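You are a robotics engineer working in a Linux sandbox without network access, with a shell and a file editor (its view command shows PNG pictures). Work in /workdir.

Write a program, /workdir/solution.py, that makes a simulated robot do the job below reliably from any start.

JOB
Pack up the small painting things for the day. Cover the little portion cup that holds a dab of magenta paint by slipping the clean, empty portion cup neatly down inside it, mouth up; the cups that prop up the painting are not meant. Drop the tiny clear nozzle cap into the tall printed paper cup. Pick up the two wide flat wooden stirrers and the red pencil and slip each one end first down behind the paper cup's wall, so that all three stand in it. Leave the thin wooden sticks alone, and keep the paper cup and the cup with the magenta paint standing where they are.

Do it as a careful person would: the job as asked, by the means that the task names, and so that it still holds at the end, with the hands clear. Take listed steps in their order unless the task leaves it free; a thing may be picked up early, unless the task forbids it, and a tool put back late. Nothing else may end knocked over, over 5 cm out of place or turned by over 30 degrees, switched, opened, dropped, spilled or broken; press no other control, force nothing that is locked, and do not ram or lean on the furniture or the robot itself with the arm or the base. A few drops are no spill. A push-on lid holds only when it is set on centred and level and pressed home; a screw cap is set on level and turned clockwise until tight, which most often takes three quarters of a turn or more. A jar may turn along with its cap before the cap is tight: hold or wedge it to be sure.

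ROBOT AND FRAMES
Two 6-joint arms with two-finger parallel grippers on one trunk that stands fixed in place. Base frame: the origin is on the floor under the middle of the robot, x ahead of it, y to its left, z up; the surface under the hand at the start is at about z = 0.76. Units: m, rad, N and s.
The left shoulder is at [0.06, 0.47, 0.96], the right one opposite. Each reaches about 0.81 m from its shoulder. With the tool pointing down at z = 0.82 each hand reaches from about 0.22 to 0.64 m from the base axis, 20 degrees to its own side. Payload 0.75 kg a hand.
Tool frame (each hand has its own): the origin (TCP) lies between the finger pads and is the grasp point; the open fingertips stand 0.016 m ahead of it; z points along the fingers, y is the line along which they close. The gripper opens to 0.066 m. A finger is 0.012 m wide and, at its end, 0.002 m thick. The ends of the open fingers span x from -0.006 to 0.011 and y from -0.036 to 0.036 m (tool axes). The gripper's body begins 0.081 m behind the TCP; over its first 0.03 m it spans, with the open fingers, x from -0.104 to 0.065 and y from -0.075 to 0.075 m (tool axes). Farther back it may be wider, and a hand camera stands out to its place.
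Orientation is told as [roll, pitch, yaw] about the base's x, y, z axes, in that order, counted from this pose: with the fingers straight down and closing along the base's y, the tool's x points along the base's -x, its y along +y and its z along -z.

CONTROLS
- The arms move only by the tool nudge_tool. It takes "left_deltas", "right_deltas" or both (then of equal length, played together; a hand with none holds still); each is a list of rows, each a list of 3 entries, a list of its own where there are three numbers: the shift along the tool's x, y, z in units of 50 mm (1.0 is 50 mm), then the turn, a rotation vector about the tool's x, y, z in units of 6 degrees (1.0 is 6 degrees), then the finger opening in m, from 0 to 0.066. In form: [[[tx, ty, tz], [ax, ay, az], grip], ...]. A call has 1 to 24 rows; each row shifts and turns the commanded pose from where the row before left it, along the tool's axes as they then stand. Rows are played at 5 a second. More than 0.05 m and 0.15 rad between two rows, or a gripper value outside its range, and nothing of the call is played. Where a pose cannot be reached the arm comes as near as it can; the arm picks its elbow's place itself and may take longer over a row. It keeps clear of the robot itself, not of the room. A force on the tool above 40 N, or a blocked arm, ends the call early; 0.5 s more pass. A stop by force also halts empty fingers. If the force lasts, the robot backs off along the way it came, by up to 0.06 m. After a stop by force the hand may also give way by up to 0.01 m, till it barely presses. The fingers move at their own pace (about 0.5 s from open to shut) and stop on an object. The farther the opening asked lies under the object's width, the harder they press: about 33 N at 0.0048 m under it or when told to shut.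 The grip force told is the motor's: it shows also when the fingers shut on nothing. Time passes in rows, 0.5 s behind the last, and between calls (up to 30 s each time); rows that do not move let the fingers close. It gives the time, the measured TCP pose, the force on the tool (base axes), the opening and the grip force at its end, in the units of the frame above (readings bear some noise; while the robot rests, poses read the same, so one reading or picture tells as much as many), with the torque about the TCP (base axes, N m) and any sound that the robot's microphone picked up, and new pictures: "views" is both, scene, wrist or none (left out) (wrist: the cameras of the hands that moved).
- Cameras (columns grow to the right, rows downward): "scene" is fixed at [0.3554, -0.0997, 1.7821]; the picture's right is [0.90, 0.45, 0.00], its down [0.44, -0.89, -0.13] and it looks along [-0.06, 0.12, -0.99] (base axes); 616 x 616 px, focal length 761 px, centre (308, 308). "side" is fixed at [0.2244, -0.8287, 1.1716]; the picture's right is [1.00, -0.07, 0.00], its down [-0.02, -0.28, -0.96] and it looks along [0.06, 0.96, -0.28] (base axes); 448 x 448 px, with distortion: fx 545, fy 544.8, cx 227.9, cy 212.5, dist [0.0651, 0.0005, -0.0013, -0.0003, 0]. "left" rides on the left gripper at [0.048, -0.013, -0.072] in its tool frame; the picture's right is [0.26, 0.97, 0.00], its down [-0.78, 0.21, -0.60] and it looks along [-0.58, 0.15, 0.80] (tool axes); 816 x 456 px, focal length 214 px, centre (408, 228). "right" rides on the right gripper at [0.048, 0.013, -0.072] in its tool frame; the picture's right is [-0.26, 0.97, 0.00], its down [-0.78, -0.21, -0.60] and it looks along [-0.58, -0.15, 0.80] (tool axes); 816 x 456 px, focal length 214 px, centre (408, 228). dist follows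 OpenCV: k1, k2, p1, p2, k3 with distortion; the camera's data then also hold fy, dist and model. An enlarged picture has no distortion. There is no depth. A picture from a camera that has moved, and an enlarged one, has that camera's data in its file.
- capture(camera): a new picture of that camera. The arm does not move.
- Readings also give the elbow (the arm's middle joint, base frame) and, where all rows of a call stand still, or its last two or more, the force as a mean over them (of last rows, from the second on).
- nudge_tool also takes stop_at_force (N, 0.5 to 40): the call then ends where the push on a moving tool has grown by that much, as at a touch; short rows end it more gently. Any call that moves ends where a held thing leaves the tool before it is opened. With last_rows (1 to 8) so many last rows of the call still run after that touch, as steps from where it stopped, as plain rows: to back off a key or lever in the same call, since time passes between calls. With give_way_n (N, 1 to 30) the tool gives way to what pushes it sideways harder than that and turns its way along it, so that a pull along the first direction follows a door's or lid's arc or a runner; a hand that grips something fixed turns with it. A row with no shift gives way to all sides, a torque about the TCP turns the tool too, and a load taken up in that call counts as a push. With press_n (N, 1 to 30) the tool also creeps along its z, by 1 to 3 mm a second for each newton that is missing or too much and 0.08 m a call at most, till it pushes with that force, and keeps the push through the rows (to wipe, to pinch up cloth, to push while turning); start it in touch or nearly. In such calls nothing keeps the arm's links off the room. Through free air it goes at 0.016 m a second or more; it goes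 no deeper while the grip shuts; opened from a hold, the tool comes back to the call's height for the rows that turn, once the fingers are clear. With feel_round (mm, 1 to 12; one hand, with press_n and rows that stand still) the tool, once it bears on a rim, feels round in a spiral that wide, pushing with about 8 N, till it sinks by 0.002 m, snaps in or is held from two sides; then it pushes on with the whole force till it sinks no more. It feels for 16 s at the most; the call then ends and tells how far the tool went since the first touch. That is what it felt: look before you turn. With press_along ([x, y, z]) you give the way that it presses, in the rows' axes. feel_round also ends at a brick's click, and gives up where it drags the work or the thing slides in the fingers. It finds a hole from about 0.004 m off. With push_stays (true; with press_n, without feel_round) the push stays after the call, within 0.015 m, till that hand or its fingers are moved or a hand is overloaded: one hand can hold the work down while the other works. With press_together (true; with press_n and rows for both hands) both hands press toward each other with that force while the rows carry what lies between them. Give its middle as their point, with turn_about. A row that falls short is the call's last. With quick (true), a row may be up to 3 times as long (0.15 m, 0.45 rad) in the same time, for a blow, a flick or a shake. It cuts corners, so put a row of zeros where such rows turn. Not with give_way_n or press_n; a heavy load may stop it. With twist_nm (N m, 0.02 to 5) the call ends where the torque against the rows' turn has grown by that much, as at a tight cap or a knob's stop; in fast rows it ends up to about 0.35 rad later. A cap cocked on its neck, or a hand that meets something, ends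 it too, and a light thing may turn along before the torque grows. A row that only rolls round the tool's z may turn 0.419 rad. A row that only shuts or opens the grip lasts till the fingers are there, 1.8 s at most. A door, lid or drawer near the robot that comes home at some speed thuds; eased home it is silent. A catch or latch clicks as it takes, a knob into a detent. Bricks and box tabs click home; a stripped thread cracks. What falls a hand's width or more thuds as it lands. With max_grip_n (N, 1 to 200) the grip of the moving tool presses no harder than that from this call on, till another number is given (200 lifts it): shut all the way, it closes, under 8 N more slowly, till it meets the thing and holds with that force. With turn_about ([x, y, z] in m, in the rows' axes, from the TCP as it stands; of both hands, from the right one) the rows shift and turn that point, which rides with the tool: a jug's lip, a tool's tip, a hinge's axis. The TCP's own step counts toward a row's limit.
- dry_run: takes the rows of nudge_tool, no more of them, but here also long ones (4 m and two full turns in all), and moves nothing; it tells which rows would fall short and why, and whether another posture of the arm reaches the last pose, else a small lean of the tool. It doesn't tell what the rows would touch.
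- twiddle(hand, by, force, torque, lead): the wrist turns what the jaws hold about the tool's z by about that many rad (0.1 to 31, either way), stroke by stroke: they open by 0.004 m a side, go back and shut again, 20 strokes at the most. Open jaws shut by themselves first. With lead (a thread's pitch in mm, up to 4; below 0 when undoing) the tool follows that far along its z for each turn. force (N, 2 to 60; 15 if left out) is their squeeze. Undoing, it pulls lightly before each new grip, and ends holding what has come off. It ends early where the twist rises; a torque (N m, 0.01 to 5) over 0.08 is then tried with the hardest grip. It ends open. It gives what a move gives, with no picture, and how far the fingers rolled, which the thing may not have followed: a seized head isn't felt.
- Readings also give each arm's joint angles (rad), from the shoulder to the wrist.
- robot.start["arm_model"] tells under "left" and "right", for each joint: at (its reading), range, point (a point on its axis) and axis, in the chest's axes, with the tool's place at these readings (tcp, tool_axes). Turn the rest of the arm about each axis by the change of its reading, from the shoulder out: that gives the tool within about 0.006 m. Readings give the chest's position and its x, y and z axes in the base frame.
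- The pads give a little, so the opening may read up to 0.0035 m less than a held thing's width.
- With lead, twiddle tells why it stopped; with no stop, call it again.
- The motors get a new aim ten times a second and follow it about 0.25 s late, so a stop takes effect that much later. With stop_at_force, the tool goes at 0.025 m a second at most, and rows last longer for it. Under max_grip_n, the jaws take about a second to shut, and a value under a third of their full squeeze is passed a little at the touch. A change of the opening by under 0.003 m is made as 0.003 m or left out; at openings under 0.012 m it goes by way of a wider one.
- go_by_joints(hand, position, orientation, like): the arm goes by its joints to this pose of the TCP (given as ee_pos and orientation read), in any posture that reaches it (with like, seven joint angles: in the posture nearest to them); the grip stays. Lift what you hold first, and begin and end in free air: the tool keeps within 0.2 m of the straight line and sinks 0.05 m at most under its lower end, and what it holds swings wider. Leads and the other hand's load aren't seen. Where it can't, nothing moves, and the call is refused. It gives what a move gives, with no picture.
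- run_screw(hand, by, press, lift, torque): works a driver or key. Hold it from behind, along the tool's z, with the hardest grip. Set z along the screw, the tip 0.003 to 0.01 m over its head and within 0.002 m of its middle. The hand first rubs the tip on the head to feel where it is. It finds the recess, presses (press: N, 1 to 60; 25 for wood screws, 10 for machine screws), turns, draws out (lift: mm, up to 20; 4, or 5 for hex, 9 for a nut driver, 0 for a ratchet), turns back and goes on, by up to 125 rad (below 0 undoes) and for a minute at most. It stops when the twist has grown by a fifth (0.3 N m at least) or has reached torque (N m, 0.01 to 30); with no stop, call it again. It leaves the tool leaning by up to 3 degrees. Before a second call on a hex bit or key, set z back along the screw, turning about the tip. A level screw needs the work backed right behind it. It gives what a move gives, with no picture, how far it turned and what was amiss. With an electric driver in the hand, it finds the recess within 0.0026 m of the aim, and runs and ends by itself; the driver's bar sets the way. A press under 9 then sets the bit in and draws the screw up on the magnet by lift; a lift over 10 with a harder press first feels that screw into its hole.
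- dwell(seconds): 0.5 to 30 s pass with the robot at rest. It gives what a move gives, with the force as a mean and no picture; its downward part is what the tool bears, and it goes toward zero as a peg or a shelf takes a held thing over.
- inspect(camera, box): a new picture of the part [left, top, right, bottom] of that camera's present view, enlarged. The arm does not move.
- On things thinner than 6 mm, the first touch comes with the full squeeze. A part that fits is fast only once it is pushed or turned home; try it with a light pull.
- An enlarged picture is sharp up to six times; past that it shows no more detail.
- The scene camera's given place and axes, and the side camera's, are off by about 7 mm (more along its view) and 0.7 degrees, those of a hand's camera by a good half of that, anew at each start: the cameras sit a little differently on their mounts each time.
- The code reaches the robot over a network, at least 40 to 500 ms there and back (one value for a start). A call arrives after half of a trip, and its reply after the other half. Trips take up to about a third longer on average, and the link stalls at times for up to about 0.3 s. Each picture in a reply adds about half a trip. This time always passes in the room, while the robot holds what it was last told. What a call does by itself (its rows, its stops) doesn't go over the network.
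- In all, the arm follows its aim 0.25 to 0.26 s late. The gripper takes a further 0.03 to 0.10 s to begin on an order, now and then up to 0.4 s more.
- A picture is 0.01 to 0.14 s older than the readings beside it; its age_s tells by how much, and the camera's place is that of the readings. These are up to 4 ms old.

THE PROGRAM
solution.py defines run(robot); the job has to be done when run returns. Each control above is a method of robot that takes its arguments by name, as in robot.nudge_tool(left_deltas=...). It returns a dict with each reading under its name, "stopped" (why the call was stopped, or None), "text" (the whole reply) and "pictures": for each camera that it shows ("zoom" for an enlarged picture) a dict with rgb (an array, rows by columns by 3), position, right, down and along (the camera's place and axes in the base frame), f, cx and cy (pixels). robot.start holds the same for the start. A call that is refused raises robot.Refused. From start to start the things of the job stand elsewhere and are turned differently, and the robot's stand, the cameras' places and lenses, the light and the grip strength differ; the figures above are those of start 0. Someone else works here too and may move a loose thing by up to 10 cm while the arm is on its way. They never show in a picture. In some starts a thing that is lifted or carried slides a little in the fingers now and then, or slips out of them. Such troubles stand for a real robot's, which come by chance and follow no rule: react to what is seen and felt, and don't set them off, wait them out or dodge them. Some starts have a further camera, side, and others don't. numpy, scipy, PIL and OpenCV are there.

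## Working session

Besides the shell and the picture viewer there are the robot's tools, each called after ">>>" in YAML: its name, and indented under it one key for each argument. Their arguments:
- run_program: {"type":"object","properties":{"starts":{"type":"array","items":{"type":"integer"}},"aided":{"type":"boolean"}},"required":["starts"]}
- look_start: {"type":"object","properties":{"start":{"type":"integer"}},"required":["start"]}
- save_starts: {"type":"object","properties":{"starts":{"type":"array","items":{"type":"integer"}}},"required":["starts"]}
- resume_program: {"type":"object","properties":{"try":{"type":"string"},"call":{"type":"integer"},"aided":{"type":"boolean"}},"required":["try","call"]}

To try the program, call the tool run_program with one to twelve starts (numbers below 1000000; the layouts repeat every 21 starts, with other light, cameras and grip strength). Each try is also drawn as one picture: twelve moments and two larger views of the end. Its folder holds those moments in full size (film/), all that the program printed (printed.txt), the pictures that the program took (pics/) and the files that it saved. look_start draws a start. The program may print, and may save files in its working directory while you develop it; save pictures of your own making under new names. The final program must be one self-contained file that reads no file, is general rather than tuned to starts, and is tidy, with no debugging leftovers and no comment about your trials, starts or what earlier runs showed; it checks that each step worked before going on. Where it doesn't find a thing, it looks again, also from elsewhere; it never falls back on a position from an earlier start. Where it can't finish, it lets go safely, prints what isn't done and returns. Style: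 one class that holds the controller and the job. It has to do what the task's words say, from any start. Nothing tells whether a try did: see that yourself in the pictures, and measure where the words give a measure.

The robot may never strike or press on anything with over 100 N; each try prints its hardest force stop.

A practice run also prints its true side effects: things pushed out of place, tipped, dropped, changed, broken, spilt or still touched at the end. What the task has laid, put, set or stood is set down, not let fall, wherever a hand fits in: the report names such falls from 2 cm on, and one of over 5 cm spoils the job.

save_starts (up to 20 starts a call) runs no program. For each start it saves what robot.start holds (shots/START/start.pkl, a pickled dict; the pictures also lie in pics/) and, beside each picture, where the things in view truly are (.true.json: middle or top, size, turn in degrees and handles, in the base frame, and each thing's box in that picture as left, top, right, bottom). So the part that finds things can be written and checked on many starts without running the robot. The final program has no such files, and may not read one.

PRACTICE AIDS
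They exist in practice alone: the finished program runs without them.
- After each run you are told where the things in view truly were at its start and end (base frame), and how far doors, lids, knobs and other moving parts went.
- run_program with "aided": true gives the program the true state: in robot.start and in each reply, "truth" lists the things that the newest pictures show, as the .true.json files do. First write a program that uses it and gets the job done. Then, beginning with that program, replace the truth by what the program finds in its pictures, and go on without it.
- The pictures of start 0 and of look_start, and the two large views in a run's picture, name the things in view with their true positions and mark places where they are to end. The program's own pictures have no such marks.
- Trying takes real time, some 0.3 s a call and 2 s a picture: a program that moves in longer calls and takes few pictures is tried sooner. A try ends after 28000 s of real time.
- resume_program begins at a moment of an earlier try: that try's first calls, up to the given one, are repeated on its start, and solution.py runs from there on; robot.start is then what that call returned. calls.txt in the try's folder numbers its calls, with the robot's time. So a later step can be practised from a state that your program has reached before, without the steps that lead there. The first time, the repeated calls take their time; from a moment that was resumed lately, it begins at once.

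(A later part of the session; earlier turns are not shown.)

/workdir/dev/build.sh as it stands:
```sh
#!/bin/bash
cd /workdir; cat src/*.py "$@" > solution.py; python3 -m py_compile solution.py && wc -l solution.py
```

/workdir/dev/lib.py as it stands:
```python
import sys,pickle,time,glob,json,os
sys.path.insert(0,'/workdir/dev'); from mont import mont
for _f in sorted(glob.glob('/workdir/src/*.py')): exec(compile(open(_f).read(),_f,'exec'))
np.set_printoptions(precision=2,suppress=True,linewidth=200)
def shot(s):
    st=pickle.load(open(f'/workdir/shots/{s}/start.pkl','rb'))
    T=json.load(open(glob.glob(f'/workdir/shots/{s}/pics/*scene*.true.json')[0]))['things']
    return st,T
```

```bash
cd /workdir && sed -n 420,821p src/f_job.py
```

```text
        elif stands_on_table(thing) and thing.shape is not CAP:
            foot, score = fit_cup(view, thing.ends[0], thing.shape, near)
            ends, least = thing.ends + foot - thing.ends[0], 0.65 if thing.shape is PORTION else 0.3
        else:
            spread = [near / 2] * 2 + ([0.004, 0.2, 0.2, 0] if is_stacked(thing) else [0.0005, 0.005, 0.005, 0.08])
            scorer = outline_scorer(view, hull_mask(view, []), thing.shape, thing.ends[1])
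            (ends, score), least = fit_pose(scorer, thing.ends, np.eye(3), spread), 0.2
        self.trace("find_again", thing.name, score, (ends - thing.ends) * 1000)
        if score < least:
            self.vacant.append(thing.ends.mean(0))
            raise self.Mishap(f"the {thing.name} is not where it was")
        thing.ends = ends

    def look_at(self, arm, thing, near):
        self.find_again(self.close_up(arm.name, self.hand_view(arm), outline(thing, near + 0.012)), thing, near)

    def trace(self, *what):
        pass

    # ---- the steps

    def come_over(self, arm, thing, grasp, height):
        """Brings the open hand over a thing, checking on the way; grasp() gives the pose to take it."""
        place, axes = grasp()
        self.travel(arm, place + UP * 0.09, axes)
        self.take_bearings(arm)
        if in_picture(arm.view, project(self.hand_view(arm), thing.ends), 45).any():
            self.look_at(arm, thing, 0.010)
        place, axes = grasp()
        self.slide(arm, place + UP * height, axes)
        self.settle(arm, place + UP * height, axes, 0.002)
        self.look_at(arm, thing, 0.005)
        return grasp()

    def aim_cup(self, arm, painted):
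        """Measures the held cup and the one under it in one picture; gives the pose that centres it."""
        place, axes = self.pose(arm)
        held = Record(shape=PORTION, ends=place + arm.load.ends @ axes.T)
        view = self.close_up(arm.name, self.hand_view(arm), np.vstack([outline(held, 0.012), outline(painted, 0.008)]))
        held.ends, upper = fit_pose(outline_scorer(view, hull_mask(view, []), PORTION, place), held.ends, axes,
                                    [0.002, 0.0003, 0.002, 0.005, 0.08, 0])
        ends, lower = fit_pose(outline_scorer(view, hull_mask(view, [outline(held, 0.001)]), PORTION, painted.ends[1]),
                               painted.ends, np.eye(3), [0.002, 0.002, 0.0007, 0, 0, 0])
        self.trace("aim", upper, lower, ((held.ends - place) @ axes - arm.load.ends) * 1000, (ends - painted.ends)[1] * 1000, (held.ends[0] - ends[1]) * 1000)
        if upper < 0.28 or lower < 0.13:
            raise self.Mishap("the two portion cups are not where they should be")
        arm.load.ends, painted.ends = (held.ends - place) @ axes, ends
        return held.ends[0] - ends[1]

    def plan_cup(self, cup, end, goals, outer=None):
        """The best way to take the clean cup by this end and set it on one of the goals.

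        To set it into an outer cup, the fingers close level, and the hand leans so that its camera
        sees that cup past the load.
        """
        frame = frame_along(cup.ends[end] - cup.ends[1 - end])
        picking_points = self.obstacles(cup, outer if is_stacked(cup) else None)
        slants = [0.0] if outer else np.radians([-25, -12, 0, 12, 25])
        plans = []
        for arm in self.arms:
            pick = grasps(arm, cup.ends[end], frame, CUP_HOLD, CUP_OPENING, picking_points, slants)
            blind = 4 * np.maximum(pick.leans - 0.05, 0) if outer else 0
            picking = pick.marks - 0.6 * pick.leans ** 2 - blind - 2 * pick.axes[..., 2, 1] ** 2
            for goal in [goal for goal in goals if outer or goal[0, 1] * arm.side > 0]:
                turned = turn_onto(frame[:, 2], goal[end] - goal[1 - end]) @ frame
                put = grasps(arm, goal[end], turned, CUP_HOLD, CUP_OPENING, self.obstacles(cup, outer), slants)
                marks = picking[:, :, None] + (put.marks - put.axes[..., 2, 1] ** 2)[:, None]
                marks -= 0.02 * (pick.yaws[0, :, None] - put.yaws[0]) ** 2
                i, j, k = np.unravel_index(marks.argmax(), marks.shape)
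                plans.append(Record(mark=marks.max(), arm=arm, picking=pick.axes[i, j], axes=put.axes[i, k], goal=goal))
        plan = max(plans, key=lambda plan: plan.mark)
        self.trace("plan", plan.mark, plan.arm.name, plan.picking[:, 2], plan.picking[2, 1], plan.axes[:, 2])
        return plan

    def check_plan(self, mark, name):
        if mark < UNFIT:
            raise self.Mishap(f"no hand can get at the {name}")

    def reach_round(self, arm, thing, axes, hold, share, height):
        """Brings the hand over a round thing; the point hold is to meet this share of its height."""
        planned = axis_of(thing)

        def grasp():
            turned = turn_onto(planned, axis_of(thing)) @ axes
            return thing.ends[0] + share * (thing.ends[1] - thing.ends[0]) - turned @ hold, turned
        return self.come_over(arm, thing, grasp, height)

    def pick_up(self, arm, thing, place, axes, force):
        self.slide(arm, place, axes, 0.03)
        self.settle(arm, place, axes, 0.0015)
        self.take(arm, thing, thing.ends, force)
        self.trace("taken")
        self.lift(arm, 0.05)
        self.check_load(arm)

    def move_cup(self, cup, spots):
        """Sets the clean cup down on one of these spots: on its side if it stood on its mouth, else upright."""
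        if axis_of(cup)[2] > -0.5:
            end, goals = 1, resting(PORTION, spots, 0.0, 0.0)
        else:
            end, goals = 0, np.vstack([resting(PORTION, spots, yaw, 1.85) for yaw in np.arange(6) * np.pi / 3])
        plan = self.plan_cup(cup, end, goals)
        self.check_plan(plan.mark, CLEAN_CUP)
        arm, axes = plan.arm, plan.axes
        self.set_grip(arm, CUP_OPENING)
        self.pick_up(arm, cup, *self.reach_round(arm, cup, plan.picking, CUP_HOLD, end, 0.035), 4)
        place = plan.goal.mean(0) - axes @ arm.load.ends.mean(0)
        self.travel(arm, place + UP * 0.04, axes)
        self.trace("turned")
        self.slide(arm, place, axes, 0.025)
        self.let_go(arm, 0.012)
        self.trace("stood")
        self.lift(arm, 0.07, 0.04)
        self.park(arm)

    def nest_cup(self):
        """Slips the clean cup into the one with the paint, and checks that it sits level and deep.

        A cup that has toppled, or that stands awkwardly, is first set down in the open.
        """
        painted, clean = self.find(PAINT_CUP), self.find(CLEAN_CUP)
        spots = np.array([open_spot(arm, self.obstacles(clean)) + UP * 0.002 for arm in self.arms])
        plan = self.plan_cup(clean, 1, [painted.ends + UP * NESTED], painted)
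        if axis_of(clean)[2] < 0.5 or plan.mark < -0.9 and min(level_gap(clean.ends[0], s) for s in spots) > 0.03:
            return self.move_cup(clean, spots)
        self.check_plan(plan.mark, CLEAN_CUP)
        arm = plan.arm
        self.set_grip(arm, CUP_OPENING)
        place, picking = self.reach_round(arm, clean, plan.picking, CUP_HOLD, 1, 0.025)
        if not is_nested(clean, painted):
            self.pick_up(arm, clean, place, picking, 4)
            self.slip_cup_in(arm, plan.axes, painted)
            clean.ends = painted.ends + UP * NESTED
            self.look_at(arm, clean, 0.006)
        self.lift(arm, 0.04)
        if not is_nested(clean, painted):
            raise self.Mishap("the clean cup sits askew")
        self.pack(clean, painted)
        self.park(arm)

    def slip_cup_in(self, arm, axes, painted):
        """Centres the held cup over the other by sight, lowers it in, and lets go."""
        place = stepped_back(arm, painted.ends[1] + UP * 0.012 - axes @ arm.load.ends[0], axes)
        self.travel(arm, place, axes)
        self.settle(arm, place, axes, 0.002)
        self.look_at(arm, painted, 0.006)
        self.aim_cup(arm, painted)
        axes = turn_onto(axes @ (arm.load.ends[1] - arm.load.ends[0]), UP) @ axes

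        def lower_to(height, slack):
            goal = painted.ends[1] + UP * height - axes @ arm.load.ends[0]
            self.slide(arm, goal, axes, 0.02)
            self.settle(arm, goal, axes, slack, upright=0.25)
            self.check_load(arm)

        lower_to(0.006, 0.001)
        self.aim_cup(arm, painted)
        for _ in range(4):
            lower_to(0.002, 0.0006)
            if np.hypot(*self.aim_cup(arm, painted)[:2]) < 0.0011:
                break
        lower_to(-0.003, 0.0012)
        lower_to(NESTED + 0.0015 - PORTION.height, 0.002)
        self.trace("lower")
        self.let_go(arm, 0.008)
        self.lift(arm, 0.03, 0.03)

    def plan_cap(self, cap, paper):
        """The arm and its axes for taking the cap, and its places and axes for dropping it."""
        way, points = axis_of(cap), self.obstacles(cap)
        plans = []
        for arm in self.arms:
            pick = grasps(arm, cap.ends.mean(0), swing(np.arctan2(way[1], way[0]), 0), CAP_HOLD, CAP_OPENING, points)
            marks = pick.marks - 0.6 * pick.leans ** 2 - 10 * (pick.axes[..., 1] @ way) ** 2
            axes = pick.axes.reshape(-1, 3, 3)[marks.argmax()]
            drop = cap_drops(arm, joints_for(arm, cap.ends[1], axes), paper, CAP_HOLD, points)
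            best = drop.marks.argmax()
            plans.append((marks.max() + drop.marks[best], arm, axes, drop.places[best], drop.axes[best]))
        mark, *plan = max(plans, key=lambda plan: plan[0])
        self.trace("plan", mark, plan[0].name, plan[1][:, 2], plan[3][:, 2])
        self.check_plan(mark, NOZZLE_CAP)
        return plan

    def drop_cap(self):
        """Drops the cap from inside the paper cup's mouth, and looks whether it lies on the floor."""
        cap, paper = self.find(NOZZLE_CAP), self.find(PAPER_CUP)
        arm, picking, places, axes = self.plan_cap(cap, paper)
        hold = CAP_HOLD if stands_on_table(cap) else CAP_HOLD + [0, 0, 0.004]
        self.set_grip(arm, CAP_OPENING)
        self.pick_up(arm, cap, *self.reach_round(arm, cap, picking, hold, 0.5, 0.035), 5)
        self.travel(arm, stepped_back(arm, places[-1], axes), axes)
        planned = paper.ends[0]
        self.look_at(arm, paper, 0.010)
        places = places + paper.ends[0] - planned
        self.slide(arm, places[-1], axes, 0.04)
        self.settle(arm, places[-1], axes, 0.002)
        self.slide(arm, places[0], axes, 0.04)
        self.check_load(arm)
        self.trace("in")
        self.let_go(arm, 0.005)
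        self.forget(NOZZLE_CAP)
        self.slide(arm, places[-1], axes)
        self.peer_into(arm, paper)
        self.park(arm)

    def measure_held_stick(self, arm, paper):
        """Measures how the held stick hangs over the paper cup, from above and from the other hand."""
        place, axes = self.pose(arm)
        load = arm.load
        ends = place + load.ends @ axes.T
        views = self.views_of(np.vstack([outline(paper, 0.02), circle(ends[0], 0.03)]), arm)
        if fit_cup(views[1], paper.ends[0], PAPER, 0.010)[1] < 0.4:
            self.find_again(views[0], paper, 0.010)
        bare = (load.shape.length - load.shape.painted) / 2
        shares = np.linspace(bare + 0.004, load.shape.length - 0.03, 20) / load.shape.length
        scorer = stick_scorer(views, load.shape, ends.mean(0), shares, place + hand_corners(arm.width) @ axes.T)
        found, score = fit_pose(scorer, ends[::-1], axes, [0.003, 0.002, 0.003, 0.015, 0.1, 0.015])
        self.trace("held", score, scorer(ends[None, ::-1], 2)[0], (found[::-1] - ends) @ axes * 1000)
        if score > max(0.45, scorer(ends[None, ::-1], 2)[0] + 0.06):
            trust = min(np.linalg.norm(found[0] - ends[1]) / 0.018, 1)      # a small change may be noise
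            load.ends = load.ends + trust * (found[::-1] - ends) @ axes

    def plan_stick(self, name, paper, width):
        """Which stick of this name to take next, with which arm, and how; None if none can be pinched."""
        plans = []
        for stick, arm in product(self.named(name), self.arms):
            points = self.obstacles(stick)
            for (side, lean), marks in zip(PINCHES, pinches(arm, stick, width, points)):
                if marks.max() > -1.2:
                    end = marks.argmax()
                    place, axes = stick_grasp(stick, end, side, lean)
                    load = Record(ends=(stick.ends[[end, 1 - end]] - place) @ axes, shape=stick.shape)
                    ways = insertions(arm, joints_for(arm, place, axes), paper, load, width, points)
                    mark = marks.max() + ways.marks.max() - lean ** 2 - 0.05 * (side < 0)
                    plans.append((mark, stick, arm, end, side, lean))
        mark, *plan = max(plans, key=lambda plan: plan[0], default=[-np.inf])
        self.trace("plan", mark, *([plan[1].name] + plan[2:] if plan else []))
        return plan or None

    def plan_drag(self, name, width):
        """Which stick of this name to drag, by which share of its length, how far, and with which arm and axes."""
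        options, plans = [], []
        for stick in self.named(name):
            points = self.obstacles(stick)
            for share, shift, moved, scrape in drags(stick, points):
                mark = max(pinches(arm, moved, width, points).max() for arm in self.arms) - scrape
                options.append((mark, stick, share, shift, points))
        for mark, stick, share, shift, points in sorted(options, key=lambda option: -option[0]):
            for arm in self.arms if mark > max([plan[0] for plan in plans], default=-3) else []:
                spot = stick.ends[0] + share * (stick.ends[1] - stick.ends[0]) + UP * 0.004
                ways = [grasps(arm, spot + k * shift, np.eye(3), TIP, 0.0, points) for k in (0, 0.5, 1)]
                marks = np.min([way.marks for way in ways], 0) - 0.6 * ways[0].leans ** 2
                axes = ways[0].axes.reshape(-1, 3, 3)[marks.argmax()]
                plans.append((mark + marks.max(), stick, share, shift, arm, axes))
        mark, *plan = max(plans, key=lambda plan: plan[0], default=[-np.inf])
        self.trace("plan drag", mark, len(plans), *(plan[1:3] + [plan[3].name, plan[4][:, 2]] if plan else []))
        self.check_plan(mark, name)
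        return plan

    def drag_stick(self, name, width):
        """Drags a stick into the open with the tips of the shut fingers."""
        stick, share, shift, arm, axes = self.plan_drag(name, width)

        def touch():
            spot = stick.ends[0] + share * (stick.ends[1] - stick.ends[0])
            corner = TIP + [TIP_HALF_WIDTH * np.clip(-8 * axes[2, 0], -1, 1), 0, 0]
            return spot + UP * stick.shape.thick / 2 - axes @ corner, axes
        self.set_grip(arm, 0.012)
        place, axes = self.come_over(arm, stick, touch, 0.03)
        self.set_grip(arm, 0)
        self.slide(arm, place + UP * 0.008, axes, 0.04)
        self.touch_down(arm, place, axes)
        self.trace("touched")
        pressing = dict(press_n=5, press_along=(-UP @ axes).tolist())
        self.play(arm, [arm.command] * 5, **pressing)
        self.slide(arm, self.pose(arm)[0] + shift, axes, 0.03, **pressing)
        self.trace("dragged")
        self.lift(arm, 0.07)
        self.park(arm)

    def stand_stick(self, name):
        """Pinches a stick near one end, turns it upright, and lowers it into the paper cup."""
        width, paper = self.find(name).shape.width + 2 * STICK_GAP, self.find(PAPER_CUP)
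        plan = self.plan_stick(name, paper, width)
        if plan is None:
            return self.drag_stick(name, width)
        stick, arm, end, side, lean = plan
        place, axes = self.come_over(arm, stick, lambda: stick_grasp(stick, end, side, lean), 0.04)
        self.set_grip(arm, width)
        self.slide(arm, place + UP * 0.008, axes, 0.04)
        self.settle(arm, place + UP * 0.008, axes, 0.001)
        self.touch_down(arm, place, axes)
        self.take(arm, stick, stick.ends[[end, 1 - end]], 18)
        self.trace("taken")
        self.lift(arm, 0.02, 0.03)
        self.lift(arm, 0.07)
        self.check_load(arm)
        self.trace("lifted")

        (low, halfway, high), axes, ends = self.aim_stick(arm, paper, width)
        self.slide(arm, high, axes, 0.03)
        self.check_load(arm)
        self.slide(arm, halfway, axes, 0.05)
        self.settle(arm, halfway, axes, 0.002)
        self.slide(arm, low, axes, 0.025)
        self.trace("in")
        self.let_go(arm, STICK_GAP)
        stick.ends = ends
        self.pack(stick)
        self.slide(arm, low - 0.04 * axes[:, 2], axes)
        self.lift(arm, 0.05)
        self.park(arm)

    def aim_stick(self, arm, paper, width):
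        """Hangs the held stick over the paper cup and measures it there.

        Gives the tool's places, lowest first, and axes for lowering it, and the stick's ends once it is in.
        """
        for _ in range(3):
            ways = insertions(arm, arm.q, paper, arm.load, width, self.obstacles())
            best = ways.marks.argmax()
            self.trace("way", ways.marks[best], ways.axes[best][:, 2])
            places, axes = ways.places[best], ways.axes[best]
            self.travel(arm, places[-1], axes)
            self.settle(arm, places[-1], axes, 0.002)
            self.check_load(arm)
            self.trace("over")
            planned = axes @ arm.load.ends[1] - paper.ends[0]
            self.measure_held_stick(arm, paper)
            miss = at_height(axes @ arm.load.ends[1] - paper.ends[0] - planned, 0)
            if np.linalg.norm(miss) < 0.008:
                return places - miss, axes, ways.foot[best] - np.outer([0, arm.load.shape.length], ways.down[best])
        raise self.Mishap(f"the {arm.load.thing.name} does not stay put in the fingers")

    def touch_down(self, arm, place, axes):
        """Lowers the fingertips in small steps until the table stops them, and eases off."""
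        self.slide(arm, place, axes, 0.015)
        step = joints_for(arm, place - UP * 0.002, axes) - joints_for(arm, place, axes)
        self.trace("touch0", (self.pose(arm)[0] - place) * 1000)
        for _ in range(5):
            before = self.pose(arm)[0][2]
            self.play(arm, [arm.command + step] * 2)
            self.trace("touch", (self.pose(arm)[0] - place) * 1000)
            if before - self.pose(arm)[0][2] < 0.0005:
                self.play(arm, [arm.command - 1.5 * step])
                return
        raise self.Mishap("the fingertips did not meet the table")

    def attempt(self, name):
        """Packs one thing of this name."""
        self.look_for(name)
        if self.count(name) >= WANTED[name]:
            return
        if name == CLEAN_CUP:
            self.nest_cup()
        elif name == NOZZLE_CAP:
            self.drop_cap()
        else:
            self.stand_stick(name)

    def succeeds(self, step, *arguments):
        """Does a step, and tells whether it went as planned."""
        try:
            step(*arguments)
        except (self.Mishap, self.robot.Refused, ValueError) as mishap:
            print(f"Setback: {mishap}.")
            self.trace("MISHAP", mishap)
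            return False
        return True

    def get_clear(self):
        """Gets both hands empty and parked."""
        for arm in self.arms:
            if not (arm.parked or any(self.succeeds(self.withdraw, arm) for _ in range(3))):
                self.succeeds(self.let_go, arm, OPEN)
                raise self.Mishap(f"the {arm.name} arm cannot get clear")

    def work(self):
        """Packs the things in their order; a survey after each attempt tells whether it worked."""
        for arm in self.arms:
            self.park(arm)
        self.survey()
        self.calibrate()
        for name in WANTED:
            for arm in self.arms:
                arm.setbacks = []
            while self.count(name) < WANTED[name] and self.tries[name] < ATTEMPTS * WANTED[name]:
                self.tries[name] += 1
                self.succeeds(self.attempt, name)
                self.get_clear()
                self.survey()

    def run(self):
        if not self.succeeds(self.work):
            self.succeeds(self.get_clear)
        for name in WANTED:
            if self.count(name) < WANTED[name]:
                print(f"Not done: the {name} is not packed.")


def run(robot):
    Packer(robot).run()
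```

```bash
cd /workdir && dev/build.sh dev/hooks.py dev/resume.py && md5sum solution.py && cat dev/resume.py dev/hooks.py && ls runs | tail -20 && cat runs/036_start1012/printed.txt | head -30
```

```text
1977 solution.py
0cd981178e74b7ab889096433e143832  solution.py


class Resumed:
    def __init__(s, robot):
        s.r, s.Refused = robot, robot.Refused
        pics = {c: robot.capture(camera=c)['pictures'][c] for c in ('scene', 'left', 'right')}
        s.start = dict(robot.dwell(seconds=0.5)); s.start['pictures'] = pics
        s.start['arm_model'] = robot.start.get('arm_model') or MODEL
    def __getattr__(s, name):
        return getattr(s.r, name)
_run = run
def run(robot):
    _run(Resumed(robot))
MODEL = {'left': {'point': [None, [0.06, 0.47, 0.0]]}, 'right': {'point': [None, [0.06, -0.47, 0.0]]}}


import pickle, time, traceback
np.set_printoptions(precision=2, suppress=True, linewidth=200)
class Spy:
    def __init__(s, robot, dev):
        s.r, s.dev, s.start, s.Refused, s.n = robot, dev, robot.start, robot.Refused, 0
    def __getattr__(s, name):
        def call(**kw):
            r = getattr(s.r, name)(**kw); s.n += 1; s.dev.reply = r if 'left_ee_pos' in r else s.dev.reply
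            if r.get('truth'): s.dev.truth = r['truth']
            s.dev.log.append(('call', s.n, name, kw, r))
            if r.get('stopped'): s.dev.out('STOPPED', r['stopped'])
            return r
        return call
class Dev(Packer):
    PICS = True
    def __init__(s, robot):
        s.log = [('start', 0, 'start', {}, robot.start)]; s.f = open('out.txt', 'w'); s.reply = robot.start; s.truth = None
        super().__init__(Spy(robot, s))
    def out(s, *a):
        print(f'[{s.robot.n}]', *[round(float(x), 3) if isinstance(x, (float, np.floating)) else str(x).replace('\n', '') for x in a], file=s.f, flush=True)
    def trace(s, tag, *a):
        arm = min(s.arms, key=lambda a: abs(s.pose(a)[0][1]))
        if a: return s.out(tag, *a)
        s.out(tag, arm.name, s.pose(arm)[0] * 1000, 'w', arm.width * 1000, 'F', np.array(s.reply[arm.name + '_ft_force']), s.reply[arm.name + '_gripper_force'])
        if s.PICS:
            place, axes = s.pose(arm)
            v = s.close_up(arm.name, s.hand_view(arm), place + np.array(list(product([-0.03, 0.05], [-0.05, 0.05], [0, 0.03]))) @ axes.T)
            s.log.append(('trace', s.robot.n, tag, vars(v), dict(place=place, axes=axes, load=arm.load and arm.load.ends, arm=arm.name)))
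    def views_of(s, points, *without):
        vs = super().views_of(points, *without); paper = s.named(PAPER_CUP)[0]; d = dict(paper=paper.ends, truth=s.truth)
        for arm in without: d.update(zip(('place', 'axes'), s.pose(arm)), load=arm.load.ends, name=arm.load.thing.name)
        s.log.append(('held' if without else 'cup', s.robot.n, '', [vars(v) for v in vs], d)); return vs
    def close_up(s, camera, view, points):
        v = super().close_up(camera, view, points); s.log.append(('zoom', s.robot.n, camera, vars(v), dict(points=points))); return v
    def settle(s, arm, place, axes, *a, **k):
        n, before = s.robot.n, s.pose(arm)[0] - place
        super().settle(arm, place, axes, *a, **k); p, R = s.pose(arm)
        s.out('  settle', before * 1000, s.robot.n - n, (p - place) * 1000, np.degrees(unrot(R @ axes.T)))
    def learn(s):
        m = super().learn(); k = len(s.sightings[-1].z)
        s.out('learn', [len(x.z) for x in s.sightings], 'median', np.median(m), (m < 3).mean(), 'scene', s.error[:6] * 1000); return m
    def survey(s):
        t = time.process_time(); super().survey()
        s.log.append(('survey', s.robot.n, '', vars(s.scene()), dict(things=[(t.name, t.ends.copy()) for t in s.things()])))
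        s.out('survey', len(s.marks), ' '.join(f'{t.name[-6:]}{np.round(t.ends.mean(0)[:2] * 1000).astype(int)}' for t in s.loose), '| packed', ' '.join(t.name[-3:] for t in s.packed), round(time.process_time() - t, 1))
    def calibrate(s):
        old = [a.tip_in_camera for a in s.arms]; super().calibrate()
        for a, o in zip(s.arms, old): s.out(a.name, 'cam', -a.camera_axes @ (a.tip_in_camera - o) * 1e3, 'off', np.degrees(a.error[:9]), a.error[9:15] * 1e3, np.degrees(a.error[15:]))
def run(robot):
    d = Dev(robot)
    try: d.run()
    except Exception: print(traceback.format_exc()[-900:]); d.out(traceback.format_exc())
    finally: pickle.dump(d.log, open('log.pkl', 'wb'))
035_start1004
035_start1005
035_start1006
035_start1007
035_start1008
035_start1009
035_start1010
035_start1011
036_start1012
036_start1013
036_start1014
036_start1015
036_start1016
036_start1017
036_start1018
036_start1019
036_start1020
036_start1021
036_start1022
036_start1023
Setback: the clean cup is not where it was.
Setback: the left arm stopped: stopped in row 17 (left hand): the held thing left the tool; the commanded pose is now the measured one.
Setback: the pencil does not stay put in the fingers.
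Setback: the pencil does not stay put in the fingers.
```

>>> resume_program:
  try: "036_start1012"
  call: 164

```text
start 1012: the program ran to its end; ended at 1091 s after 314 calls; force stops 0; side effects: none; picture: runs/037_start1012/film.png
truly, at the start (base frame, m): clean portion cup middle [0.432, 0.032, 0.777], turned 34.0 degrees; clean portion cup middle [0.35, 0.04, 0.777], turned -90.0 degrees; nozzle cap middle [0.35, -0.124, 0.775], turned -96.0 degrees; paper cup middle [0.454, -0.079, 0.816], turned 180.0 degrees; wide stirrer middle [0.45, 0.17, 0.761], turned 0.0 degrees; wide stirrer middle [0.394, 0.133, 0.761], turned -11.0 degrees; pencil middle [0.454, -0.168, 0.764], turned 20.0 degrees
truly, at the end (base frame, m): clean portion cup middle [0.35, 0.041, 0.799], turned 4.0 degrees; clean portion cup middle [0.35, 0.04, 0.777], turned -90.0 degrees; nozzle cap middle [0.466, -0.076, 0.78], turned -89.0 degrees; paper cup middle [0.454, -0.079, 0.816], turned 178.0 degrees; wide stirrer middle [0.465, -0.072, 0.831], turned -121.0 degrees; wide stirrer middle [0.453, -0.064, 0.83], turned -100.0 degrees; pencil middle [0.429, -0.057, 0.85], turned -40.0 degrees; lid middle [0.6, -0.45, 0.842], turned -90.0 degrees; black paint tub middle [0.6, -0.45, 0.803], turned -90.0 degrees
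Setback: no cup with the paint is to be seen.
Setback: no cup with the paint is to be seen.
Setback: no cup with the paint is to be seen.
Setback: no cup with the paint is to be seen.
Setback: no cup with the paint is to be seen.
Setback: no cup with the paint is to be seen.
Setback: the wide stirrer is not where it was.
Not done: the clean cup is not packed.
```

```bash
cd /workdir && md5sum solution.py && ls runs | tail -3 && cat dev/skip.py && grep -v -E "settle|learn|touch" runs/037_start1012/out.txt | cut -c1-230 | tail -70
```

```text
0cd981178e74b7ab889096433e143832  solution.py
036_start1022
036_start1023
037_start1012


_work = Packer.work
def work(self):
    for arm in self.arms: self.park(arm)
    self.tries[WIDE_STIRRER] = self.tries[NOZZLE_CAP] = 1
    self.survey(); self.calibrate()
    for name in SKIP: WANTED[name] = self.count(name)
    for name in WANTED:
        for arm in self.arms: arm.setbacks = []
        while self.count(name) < WANTED[name] and self.tries[name] < 4:
            self.tries[name] += 1
            self.succeeds(self.attempt, name); self.get_clear(); self.survey()
Packer.work = work
SKIP = [CLEAN_CUP, NOZZLE_CAP]
[8] specks nozzle cap [0.06 0.12 0.09 0.05 0.06]
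[8] survey 41 er cup[455 -77] an cup[350  48] pencil[ 458 -163] | packed  9.7
[48] specks nozzle cap [0.05 0.11 0.06 0.1  0.11]
[48] survey 45 er cup[453 -78] an cup[345  49] pencil[ 457 -164] | packed  9.4
[48] left cam [ 0.63  0.8  -3.42] off [-0.04  0.24 -0.33  0.91  1.77 -0.66 -0.25 -0.05 -0.  ] [ 0.21 -0.11 -0.38 -0.22 -0.01  0.08] [ 0.04  0.3  -0.03]
[48] right cam [ 0.35 -1.36 -4.44] off [-0.18 -0.01  0.01  0.91  0.38 -1.17  0.09 -0.    0.  ] [-0.1   0.48 -0.21 -0.12 -0.01  0.05] [-0.01 -0.29 -0.05]
[72] MISHAP no cup with the paint is to be seen
[78] specks nozzle cap [0.08 0.07 0.11 0.07 0.11]
[78] survey 34 er cup[453 -77] an cup[344  49] pencil[ 457 -164] | packed  10.2
[102] MISHAP no cup with the paint is to be seen
[108] specks nozzle cap [0.05 0.07 0.09 0.09 0.1 ]
[108] survey 42 er cup[453 -77] an cup[344  49] pencil[ 457 -164] | packed  9.9
[132] MISHAP no cup with the paint is to be seen
[138] specks nozzle cap [0.11 0.07 0.08 0.1  0.08]
[138] survey 40 er cup[453 -77] an cup[344  49] pencil[ 457 -164] | packed  9.1
[162] MISHAP no cup with the paint is to be seen
[168] specks nozzle cap [0.11 0.08 0.07 0.11 0.08]
[168] survey 41 er cup[453 -77] an cup[344  49] pencil[ 457 -164] | packed  9.0
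[192] MISHAP no cup with the paint is to be seen
[198] specks nozzle cap [0.05 0.07 0.12 0.08 0.11]
[198] survey 37 er cup[453 -77] an cup[344  49] pencil[ 457 -164] | packed  9.4
[222] MISHAP no cup with the paint is to be seen
[228] specks nozzle cap [0.11 0.06 0.07 0.11 0.09]
[228] survey 36 er cup[453 -77] an cup[344  49] pencil[ 457 -164] | packed  9.4
[232] inside 0.276 [[ -1.88 -20.46  10.66] [ 19.7   -4.23  10.9 ]]
[237] inside 0.214 [[10.61  4.5   3.  ] [10.7   4.51 30.  ]]
[237] survey 38 er cup[453 -77] an cup[344  49] pencil[ 457 -164] | packed cap 3.9
[261] plan -1.182 left 1 1 0.209
[265] find_again wide stirrer 0.0 [[0. 0. 0.] [0. 0. 0.]]
[265] MISHAP the wide stirrer is not where it was
[272] inside 0.175 [[10.72  4.43  2.98] [10.59  4.36 29.97]]
[275] survey 38 er cup[452 -77] an cup[344  49] pencil[ 457 -164] | packed cap rer rer 6.1
[275] plan -1.292 right 0 -1 0.0
[278] find_again pencil 1.081 [[1.55 0.41 0.  ] [1.44 0.73 0.  ]]
[280] find_again pencil 1.09 [[1.02 0.7  0.  ] [0.97 0.84 0.  ]]
[286] taken right [ 397.68 -184.43  775.51] w 6.9 F [5.1 4.7 7.2] 16.4
[289] lifted right [ 396.27 -187.43  861.82] w 6.9 F [-2.2 -1.7 -8.6] 16.2
[290] way -1.238 [-0.57  0.81 -0.12]
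[292] over right [ 434.62  -66.04 1036.01] w 6.9 F [-22.6 -10.1  -1.2] 16.0
[295] held 0.951 0.882 [[ 0.04 -2.21  0.22] [ 0.09 -0.85 -3.74]]
[298] in right [433.8  -65.74 919.3 ] w 6.9 F [-7.4 -4.2  4.3] 16.0
[307] inside 0.233 [[12.45  3.02  3.  ] [12.38  2.93 30.  ]]
[310] survey 43 er cup[451 -76] an cup[344  49] | packed cap rer rer cil 6.1
```

```bash
cd /workdir && printf '\nDev.PICS = False\n' > dev/nopics.py && dev/build.sh dev/hooks.py dev/nopics.py && tail -3 solution.py
```

```text
1965 solution.py
    finally: pickle.dump(d.log, open('log.pkl', 'wb'))

Dev.PICS = False
```

>>> run_program:
  starts: [1012,1013,1017]

```text
start 1012: the program ran to its end; ended at 429 s after 219 calls; force stops 0; side effects: none; picture: runs/038_start1012/film.png
truly, at the start (base frame, m): clean portion cup middle [0.432, 0.032, 0.777], turned 34.0 degrees; clean portion cup middle [0.35, 0.04, 0.777], turned -90.0 degrees; nozzle cap middle [0.35, -0.124, 0.775], turned -96.0 degrees; paper cup middle [0.454, -0.079, 0.816], turned 180.0 degrees; wide stirrer middle [0.45, 0.17, 0.761], turned 0.0 degrees; wide stirrer middle [0.394, 0.133, 0.761], turned -11.0 degrees; pencil middle [0.454, -0.168, 0.764], turned 20.0 degrees
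truly, at the end (base frame, m): clean portion cup middle [0.35, 0.04, 0.799], turned 34.0 degrees; clean portion cup middle [0.35, 0.04, 0.777], turned -90.0 degrees; nozzle cap middle [0.449, -0.082, 0.772], turned -103.0 degrees; paper cup middle [0.456, -0.079, 0.816], turned -178.0 degrees; wide stirrer middle [0.449, -0.064, 0.832], turned -22.0 degrees; wide stirrer middle [0.443, -0.072, 0.83], turned 140.0 degrees; pencil middle [0.431, -0.096, 0.846], turned 1.0 degrees; lid middle [0.6, -0.45, 0.842], turned -90.0 degrees; black paint tub middle [0.6, -0.45, 0.803], turned -90.0 degrees
Setback: the nozzle cap is not where it was.

start 1013: the program ran to its end; ended at 462 s after 228 calls; force stops 0; side effects: none; picture: runs/038_start1013/film.png
truly, at the start (base frame, m): clean portion cup middle [0.419, 0.045, 0.777], turned 53.0 degrees; clean portion cup middle [0.311, 0.052, 0.777], turned 178.0 degrees; nozzle cap middle [0.275, -0.076, 0.775], turned -3.0 degrees; paper cup middle [0.42, -0.06, 0.816], turned -90.0 degrees; wide stirrer middle [0.419, 0.173, 0.761], turned -7.0 degrees; wide stirrer middle [0.34, 0.12, 0.761], turned 0.0 degrees; pencil middle [0.4, -0.19, 0.764], turned -90.0 degrees
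truly, at the end (base frame, m): clean portion cup middle [0.311, 0.053, 0.799], turned 54.0 degrees; clean portion cup middle [0.311, 0.053, 0.777], turned 178.0 degrees; nozzle cap middle [0.418, -0.045, 0.78], turned -70.0 degrees; paper cup middle [0.42, -0.06, 0.816], turned -90.0 degrees; wide stirrer middle [0.386, -0.061, 0.839], turned -3.0 degrees; wide stirrer middle [0.415, -0.086, 0.84], turned -108.0 degrees; pencil middle [0.446, -0.07, 0.847], turned -25.0 degrees; lid middle [0.55, -0.45, 0.842], turned -90.0 degrees; black paint tub middle [0.55, -0.45, 0.803], turned -90.0 degrees
Setback: the clean cup is not where it was.

start 1017: the program ran to its end; ended at 425 s after 203 calls; force stops 0; side effects: none; picture: runs/038_start1017/film.png
truly, at the start (base frame, m): clean portion cup middle [0.384, 0.042, 0.777], turned 137.0 degrees; clean portion cup middle [0.29, 0.026, 0.777], turned 24.0 degrees; nozzle cap middle [0.238, -0.091, 0.775], turned 147.0 degrees; paper cup middle [0.42, -0.06, 0.816], turned -90.0 degrees; wide stirrer middle [0.4, 0.17, 0.761], turned 0.0 degrees; wide stirrer middle [0.34, 0.12, 0.761], turned 0.0 degrees; pencil middle [0.4, -0.199, 0.764], turned 144.0 degrees; small riser cup middle [0.629, 0.103, 0.78], turned -90.0 degrees; small riser cup middle [0.626, -0.045, 0.78], turned -90.0 degrees; lid middle [0.55, -0.45, 0.842], turned -90.0 degrees; stir stick middle [0.691, -0.22, 0.824], turned -99.0 degrees
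truly, at the end (base frame, m): clean portion cup middle [0.29, 0.026, 0.799], turned 137.0 degrees; clean portion cup middle [0.29, 0.027, 0.777], turned 24.0 degrees; nozzle cap middle [0.435, -0.052, 0.78], turned 168.0 degrees; paper cup middle [0.42, -0.06, 0.816], turned -90.0 degrees; wide stirrer middle [0.394, -0.045, 0.838], turned 170.0 degrees; wide stirrer middle [0.443, -0.077, 0.837], turned -20.0 degrees; pencil middle [0.404, -0.091, 0.85], turned 57.0 degrees; lid middle [0.55, -0.45, 0.842], turned -90.0 degrees; black paint tub middle [0.55, -0.45, 0.803], turned -90.0 degrees
```

```bash
cd /workdir && cp dev/final_036.py solution.py && md5sum solution.py && cat dev/t53.py && ls runs/036_start1017/pics | grep png | tr '\n' ' ' | cut -c1-1500; echo; sed -n 98,128p runs/036_start1017/calls.txt | cut -c1-160
```

```text
2e7867a51ac504bc21b74e1408e06830  solution.py
exec(open('/workdir/dev/lib.py').read())
import json,glob
from PIL import Image
def load(p):
    j=json.load(open(p[:-4]+'.json')); j['rgb']=np.array(Image.open(p).convert('RGB')); return as_view(j)
d='/workdir/runs/'+sys.argv[1]+'/pics/'
for p in sorted(glob.glob(d+'*_scene.png'))[1:]:
    v=load(p); f=find_cups(v,PAPER)
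    print(p[-13:], np.round(fit_cup(v,f[0],PAPER,0.004)[0][:2]*1000,1) if f else None, [np.round(fit_cup(v,g,PORTION,0.003)[0][:2]*1000,1).tolist() for g in find_cups(v,PORTION)])
if len(sys.argv)>2:
    ims=[]
    for n in sys.argv[2].split(','):
        im=cv2.imread(glob.glob(d+n+'_*.png')[0]); h,w=im.shape[:2]; im=cv2.resize(im[:,(w-h)//2:(w+h)//2],(456,456)); cv2.putText(im,n,(5,30),0,1,(0,255,0),2); ims.append(im)
    mont(ims,4,'/workdir/dev/v.png',400)
000_left.png 000_right.png 000_scene.png 000_side.png 004_scene.png 005_zoom.png 008_left.png 009_zoom.png 011_left.png 012_zoom.png 015_left.png 016_zoom.png 018_left.png 019_zoom.png 022_left.png 023_zoom.png 029_right.png 030_zoom.png 032_right.png 033_zoom.png 036_right.png 037_zoom.png 039_right.png 041_zoom.png 043_right.png 044_zoom.png 048_scene.png 049_zoom.png 055_left.png 056_zoom.png 058_zoom.png 067_zoom.png 068_zoom.png 073_zoom.png 081_zoom.png 087_zoom.png 094_scene.png 095_zoom.png 096_zoom.png 101_right.png 102_zoom.png 105_zoom.png 114_scene.png 115_zoom.png 116_zoom.png 117_zoom.png 122_right.png 123_zoom.png 126_zoom.png 134_zoom.png 142_zoom.png 147_scene.png 148_zoom.png 152_left.png 153_zoom.png 155_zoom.png 170_zoom.png 171_zoom.png 183_scene.png 184_zoom.png 185_zoom.png 186_zoom.png 187_zoom.png 191_left.png 192_zoom.png 194_zoom.png 213_zoom.png 214_zoom.png 225_scene.png 226_zoom.png 227_zoom.png 228_zoom.png 229_zoom.png 233_right.png 234_zoom.png 236_zoom.png 249_zoom.png 250_zoom.png 261_scene.png 262_zoom.png 263_zoom.png 264_zoom.png 265_zoom.png 

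98 211.5 s nudge_tool
99 214.8 s nudge_tool
100 215.1 s capture
101 216.2 s inspect
102 219.6 s nudge_tool
103 219.8 s inspect
104 223.4 s nudge_tool
105 224.5 s nudge_tool
106 227.3 s nudge_tool
107 229.7 s nudge_tool
108 233.5 s nudge_tool
109 235.2 s nudge_tool
110 235.5 s inspect
111 237.7 s nudge_tool
112 240.4 s nudge_tool
113 242.0 s nudge_tool
114 244.4 s nudge_tool
115 248.0 s nudge_tool
116 251.4 s nudge_tool
117 251.6 s inspect
118 258.4 s nudge_tool
119 262.8 s nudge_tool
120 263.8 s go_by_joints
121 264.1 s capture
122 267.1 s inspect
123 279.8 s nudge_tool
124 283.2 s nudge_tool
125 283.4 s capture
126 284.4 s inspect
127 287.2 s nudge_tool
128 287.5 s inspect
```

```bash
cd /workdir && cat runs/036_start1013/printed.txt; ls runs/036_start1013/pics | grep png | tr '\n' ' ' | cut -c1-2500; echo; sed -n 222,256p runs/036_start1013/calls.txt | cut -c1-160
```

```text
Setback: the wide stirrer is not where it was.
Setback: no free way for the right arm.
000_left.png 000_right.png 000_scene.png 000_side.png 004_scene.png 005_zoom.png 006_zoom.png 008_zoom.png 009_zoom.png 010_zoom.png 014_left.png 015_zoom.png 017_left.png 018_zoom.png 021_left.png 022_zoom.png 024_left.png 025_zoom.png 028_left.png 029_zoom.png 034_right.png 035_zoom.png 037_right.png 038_zoom.png 041_right.png 042_zoom.png 044_right.png 045_zoom.png 048_right.png 049_zoom.png 052_scene.png 053_zoom.png 059_left.png 060_zoom.png 062_zoom.png 072_zoom.png 073_zoom.png 081_zoom.png 084_zoom.png 090_zoom.png 096_scene.png 097_zoom.png 102_right.png 103_zoom.png 105_zoom.png 113_zoom.png 121_zoom.png 126_scene.png 127_zoom.png 131_left.png 132_zoom.png 134_zoom.png 153_zoom.png 154_zoom.png 166_scene.png 167_zoom.png 168_zoom.png 169_zoom.png 170_zoom.png 174_left.png 175_zoom.png 177_zoom.png 184_scene.png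 185_zoom.png 186_zoom.png 187_zoom.png 188_zoom.png 191_left.png 193_zoom.png 195_zoom.png 208_zoom.png 209_zoom.png 221_scene.png 222_zoom.png 223_zoom.png 224_zoom.png 225_zoom.png 227_right.png 228_zoom.png 231_zoom.png 250_scene.png 251_zoom.png 252_zoom.png 253_zoom.png 254_zoom.png 257_right.png 258_zoom.png 261_zoom.png 277_zoom.png 278_zoom.png 289_scene.png 290_zoom.png 291_zoom.png 292_zoom.png 293_zoom.png 

222 473.8 s nudge_tool
223 473.9 s capture
224 474.6 s inspect
225 477.3 s nudge_tool
226 477.5 s inspect
227 480.5 s nudge_tool
228 482.6 s nudge_tool
229 484.5 s nudge_tool
230 485.5 s nudge_tool
231 486.6 s nudge_tool
232 487.5 s nudge_tool
233 489.7 s nudge_tool
234 491.6 s nudge_tool
235 494.1 s nudge_tool
236 498.1 s nudge_tool
237 502.3 s nudge_tool
238 506.1 s nudge_tool
239 510.0 s nudge_tool
240 511.7 s nudge_tool
241 511.8 s inspect
242 512.1 s inspect
243 513.9 s nudge_tool
244 517.1 s nudge_tool
245 518.2 s nudge_tool
246 520.5 s nudge_tool
247 522.4 s nudge_tool
248 524.4 s nudge_tool
249 526.5 s nudge_tool
250 531.4 s nudge_tool
251 532.3 s go_by_joints
252 532.5 s capture
253 535.1 s inspect
254 537.4 s inspect
255 537.6 s inspect
256 537.9 s inspect
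```

```bash
cd /workdir && python3 dev/t53.py 036_start1017 096,101,102,105,114,117,123,126 && cp dev/v.png dev/v1017.png && python3 dev/t53.py 036_start1013 221,227,228,231,250,257,277,289 && cp dev/v.png dev/v1013.png
```

```text
004_scene.png [413.1 -57.2] [[375.9, 45.5], [281.7, 29.5]]
048_scene.png [411.3 -57.8] [[375.9, 45.5], [281.7, 29.5]]
094_scene.png [411.3 -57.8] [[290.4, 30.2]]
114_scene.png [411.3 -57.9] [[290.4, 30.2]]
147_scene.png [411.3 -57.9] [[290.4, 30.2]]
183_scene.png [413.5 -57.1] [[290.4, 30.2]]
225_scene.png [412.9 -57.1] [[290.4, 30.2]]
261_scene.png [413.9 -56.9] [[290.4, 30.2]]
004_scene.png [408.6 -56.1] [[406.4, 48.3], [299.6, 55.1]]
052_scene.png [408.7 -56. ] [[406.4, 48.3], [299.6, 55.1]]
096_scene.png [408.7 -56. ] [[295.2, 55.2]]
126_scene.png [408.6 -56.1] [[295.2, 55.2]]
166_scene.png [408.7 -56.4] [[295.2, 55.2]]
184_scene.png [408.6 -56.4] [[295.2, 55.2]]
221_scene.png [408.6 -56.2] [[295.2, 55.2]]
250_scene.png [408.6 -56.3] [[295.2, 55.2]]
289_scene.png [408.7 -56.2] [[295.2, 55.2]]
```

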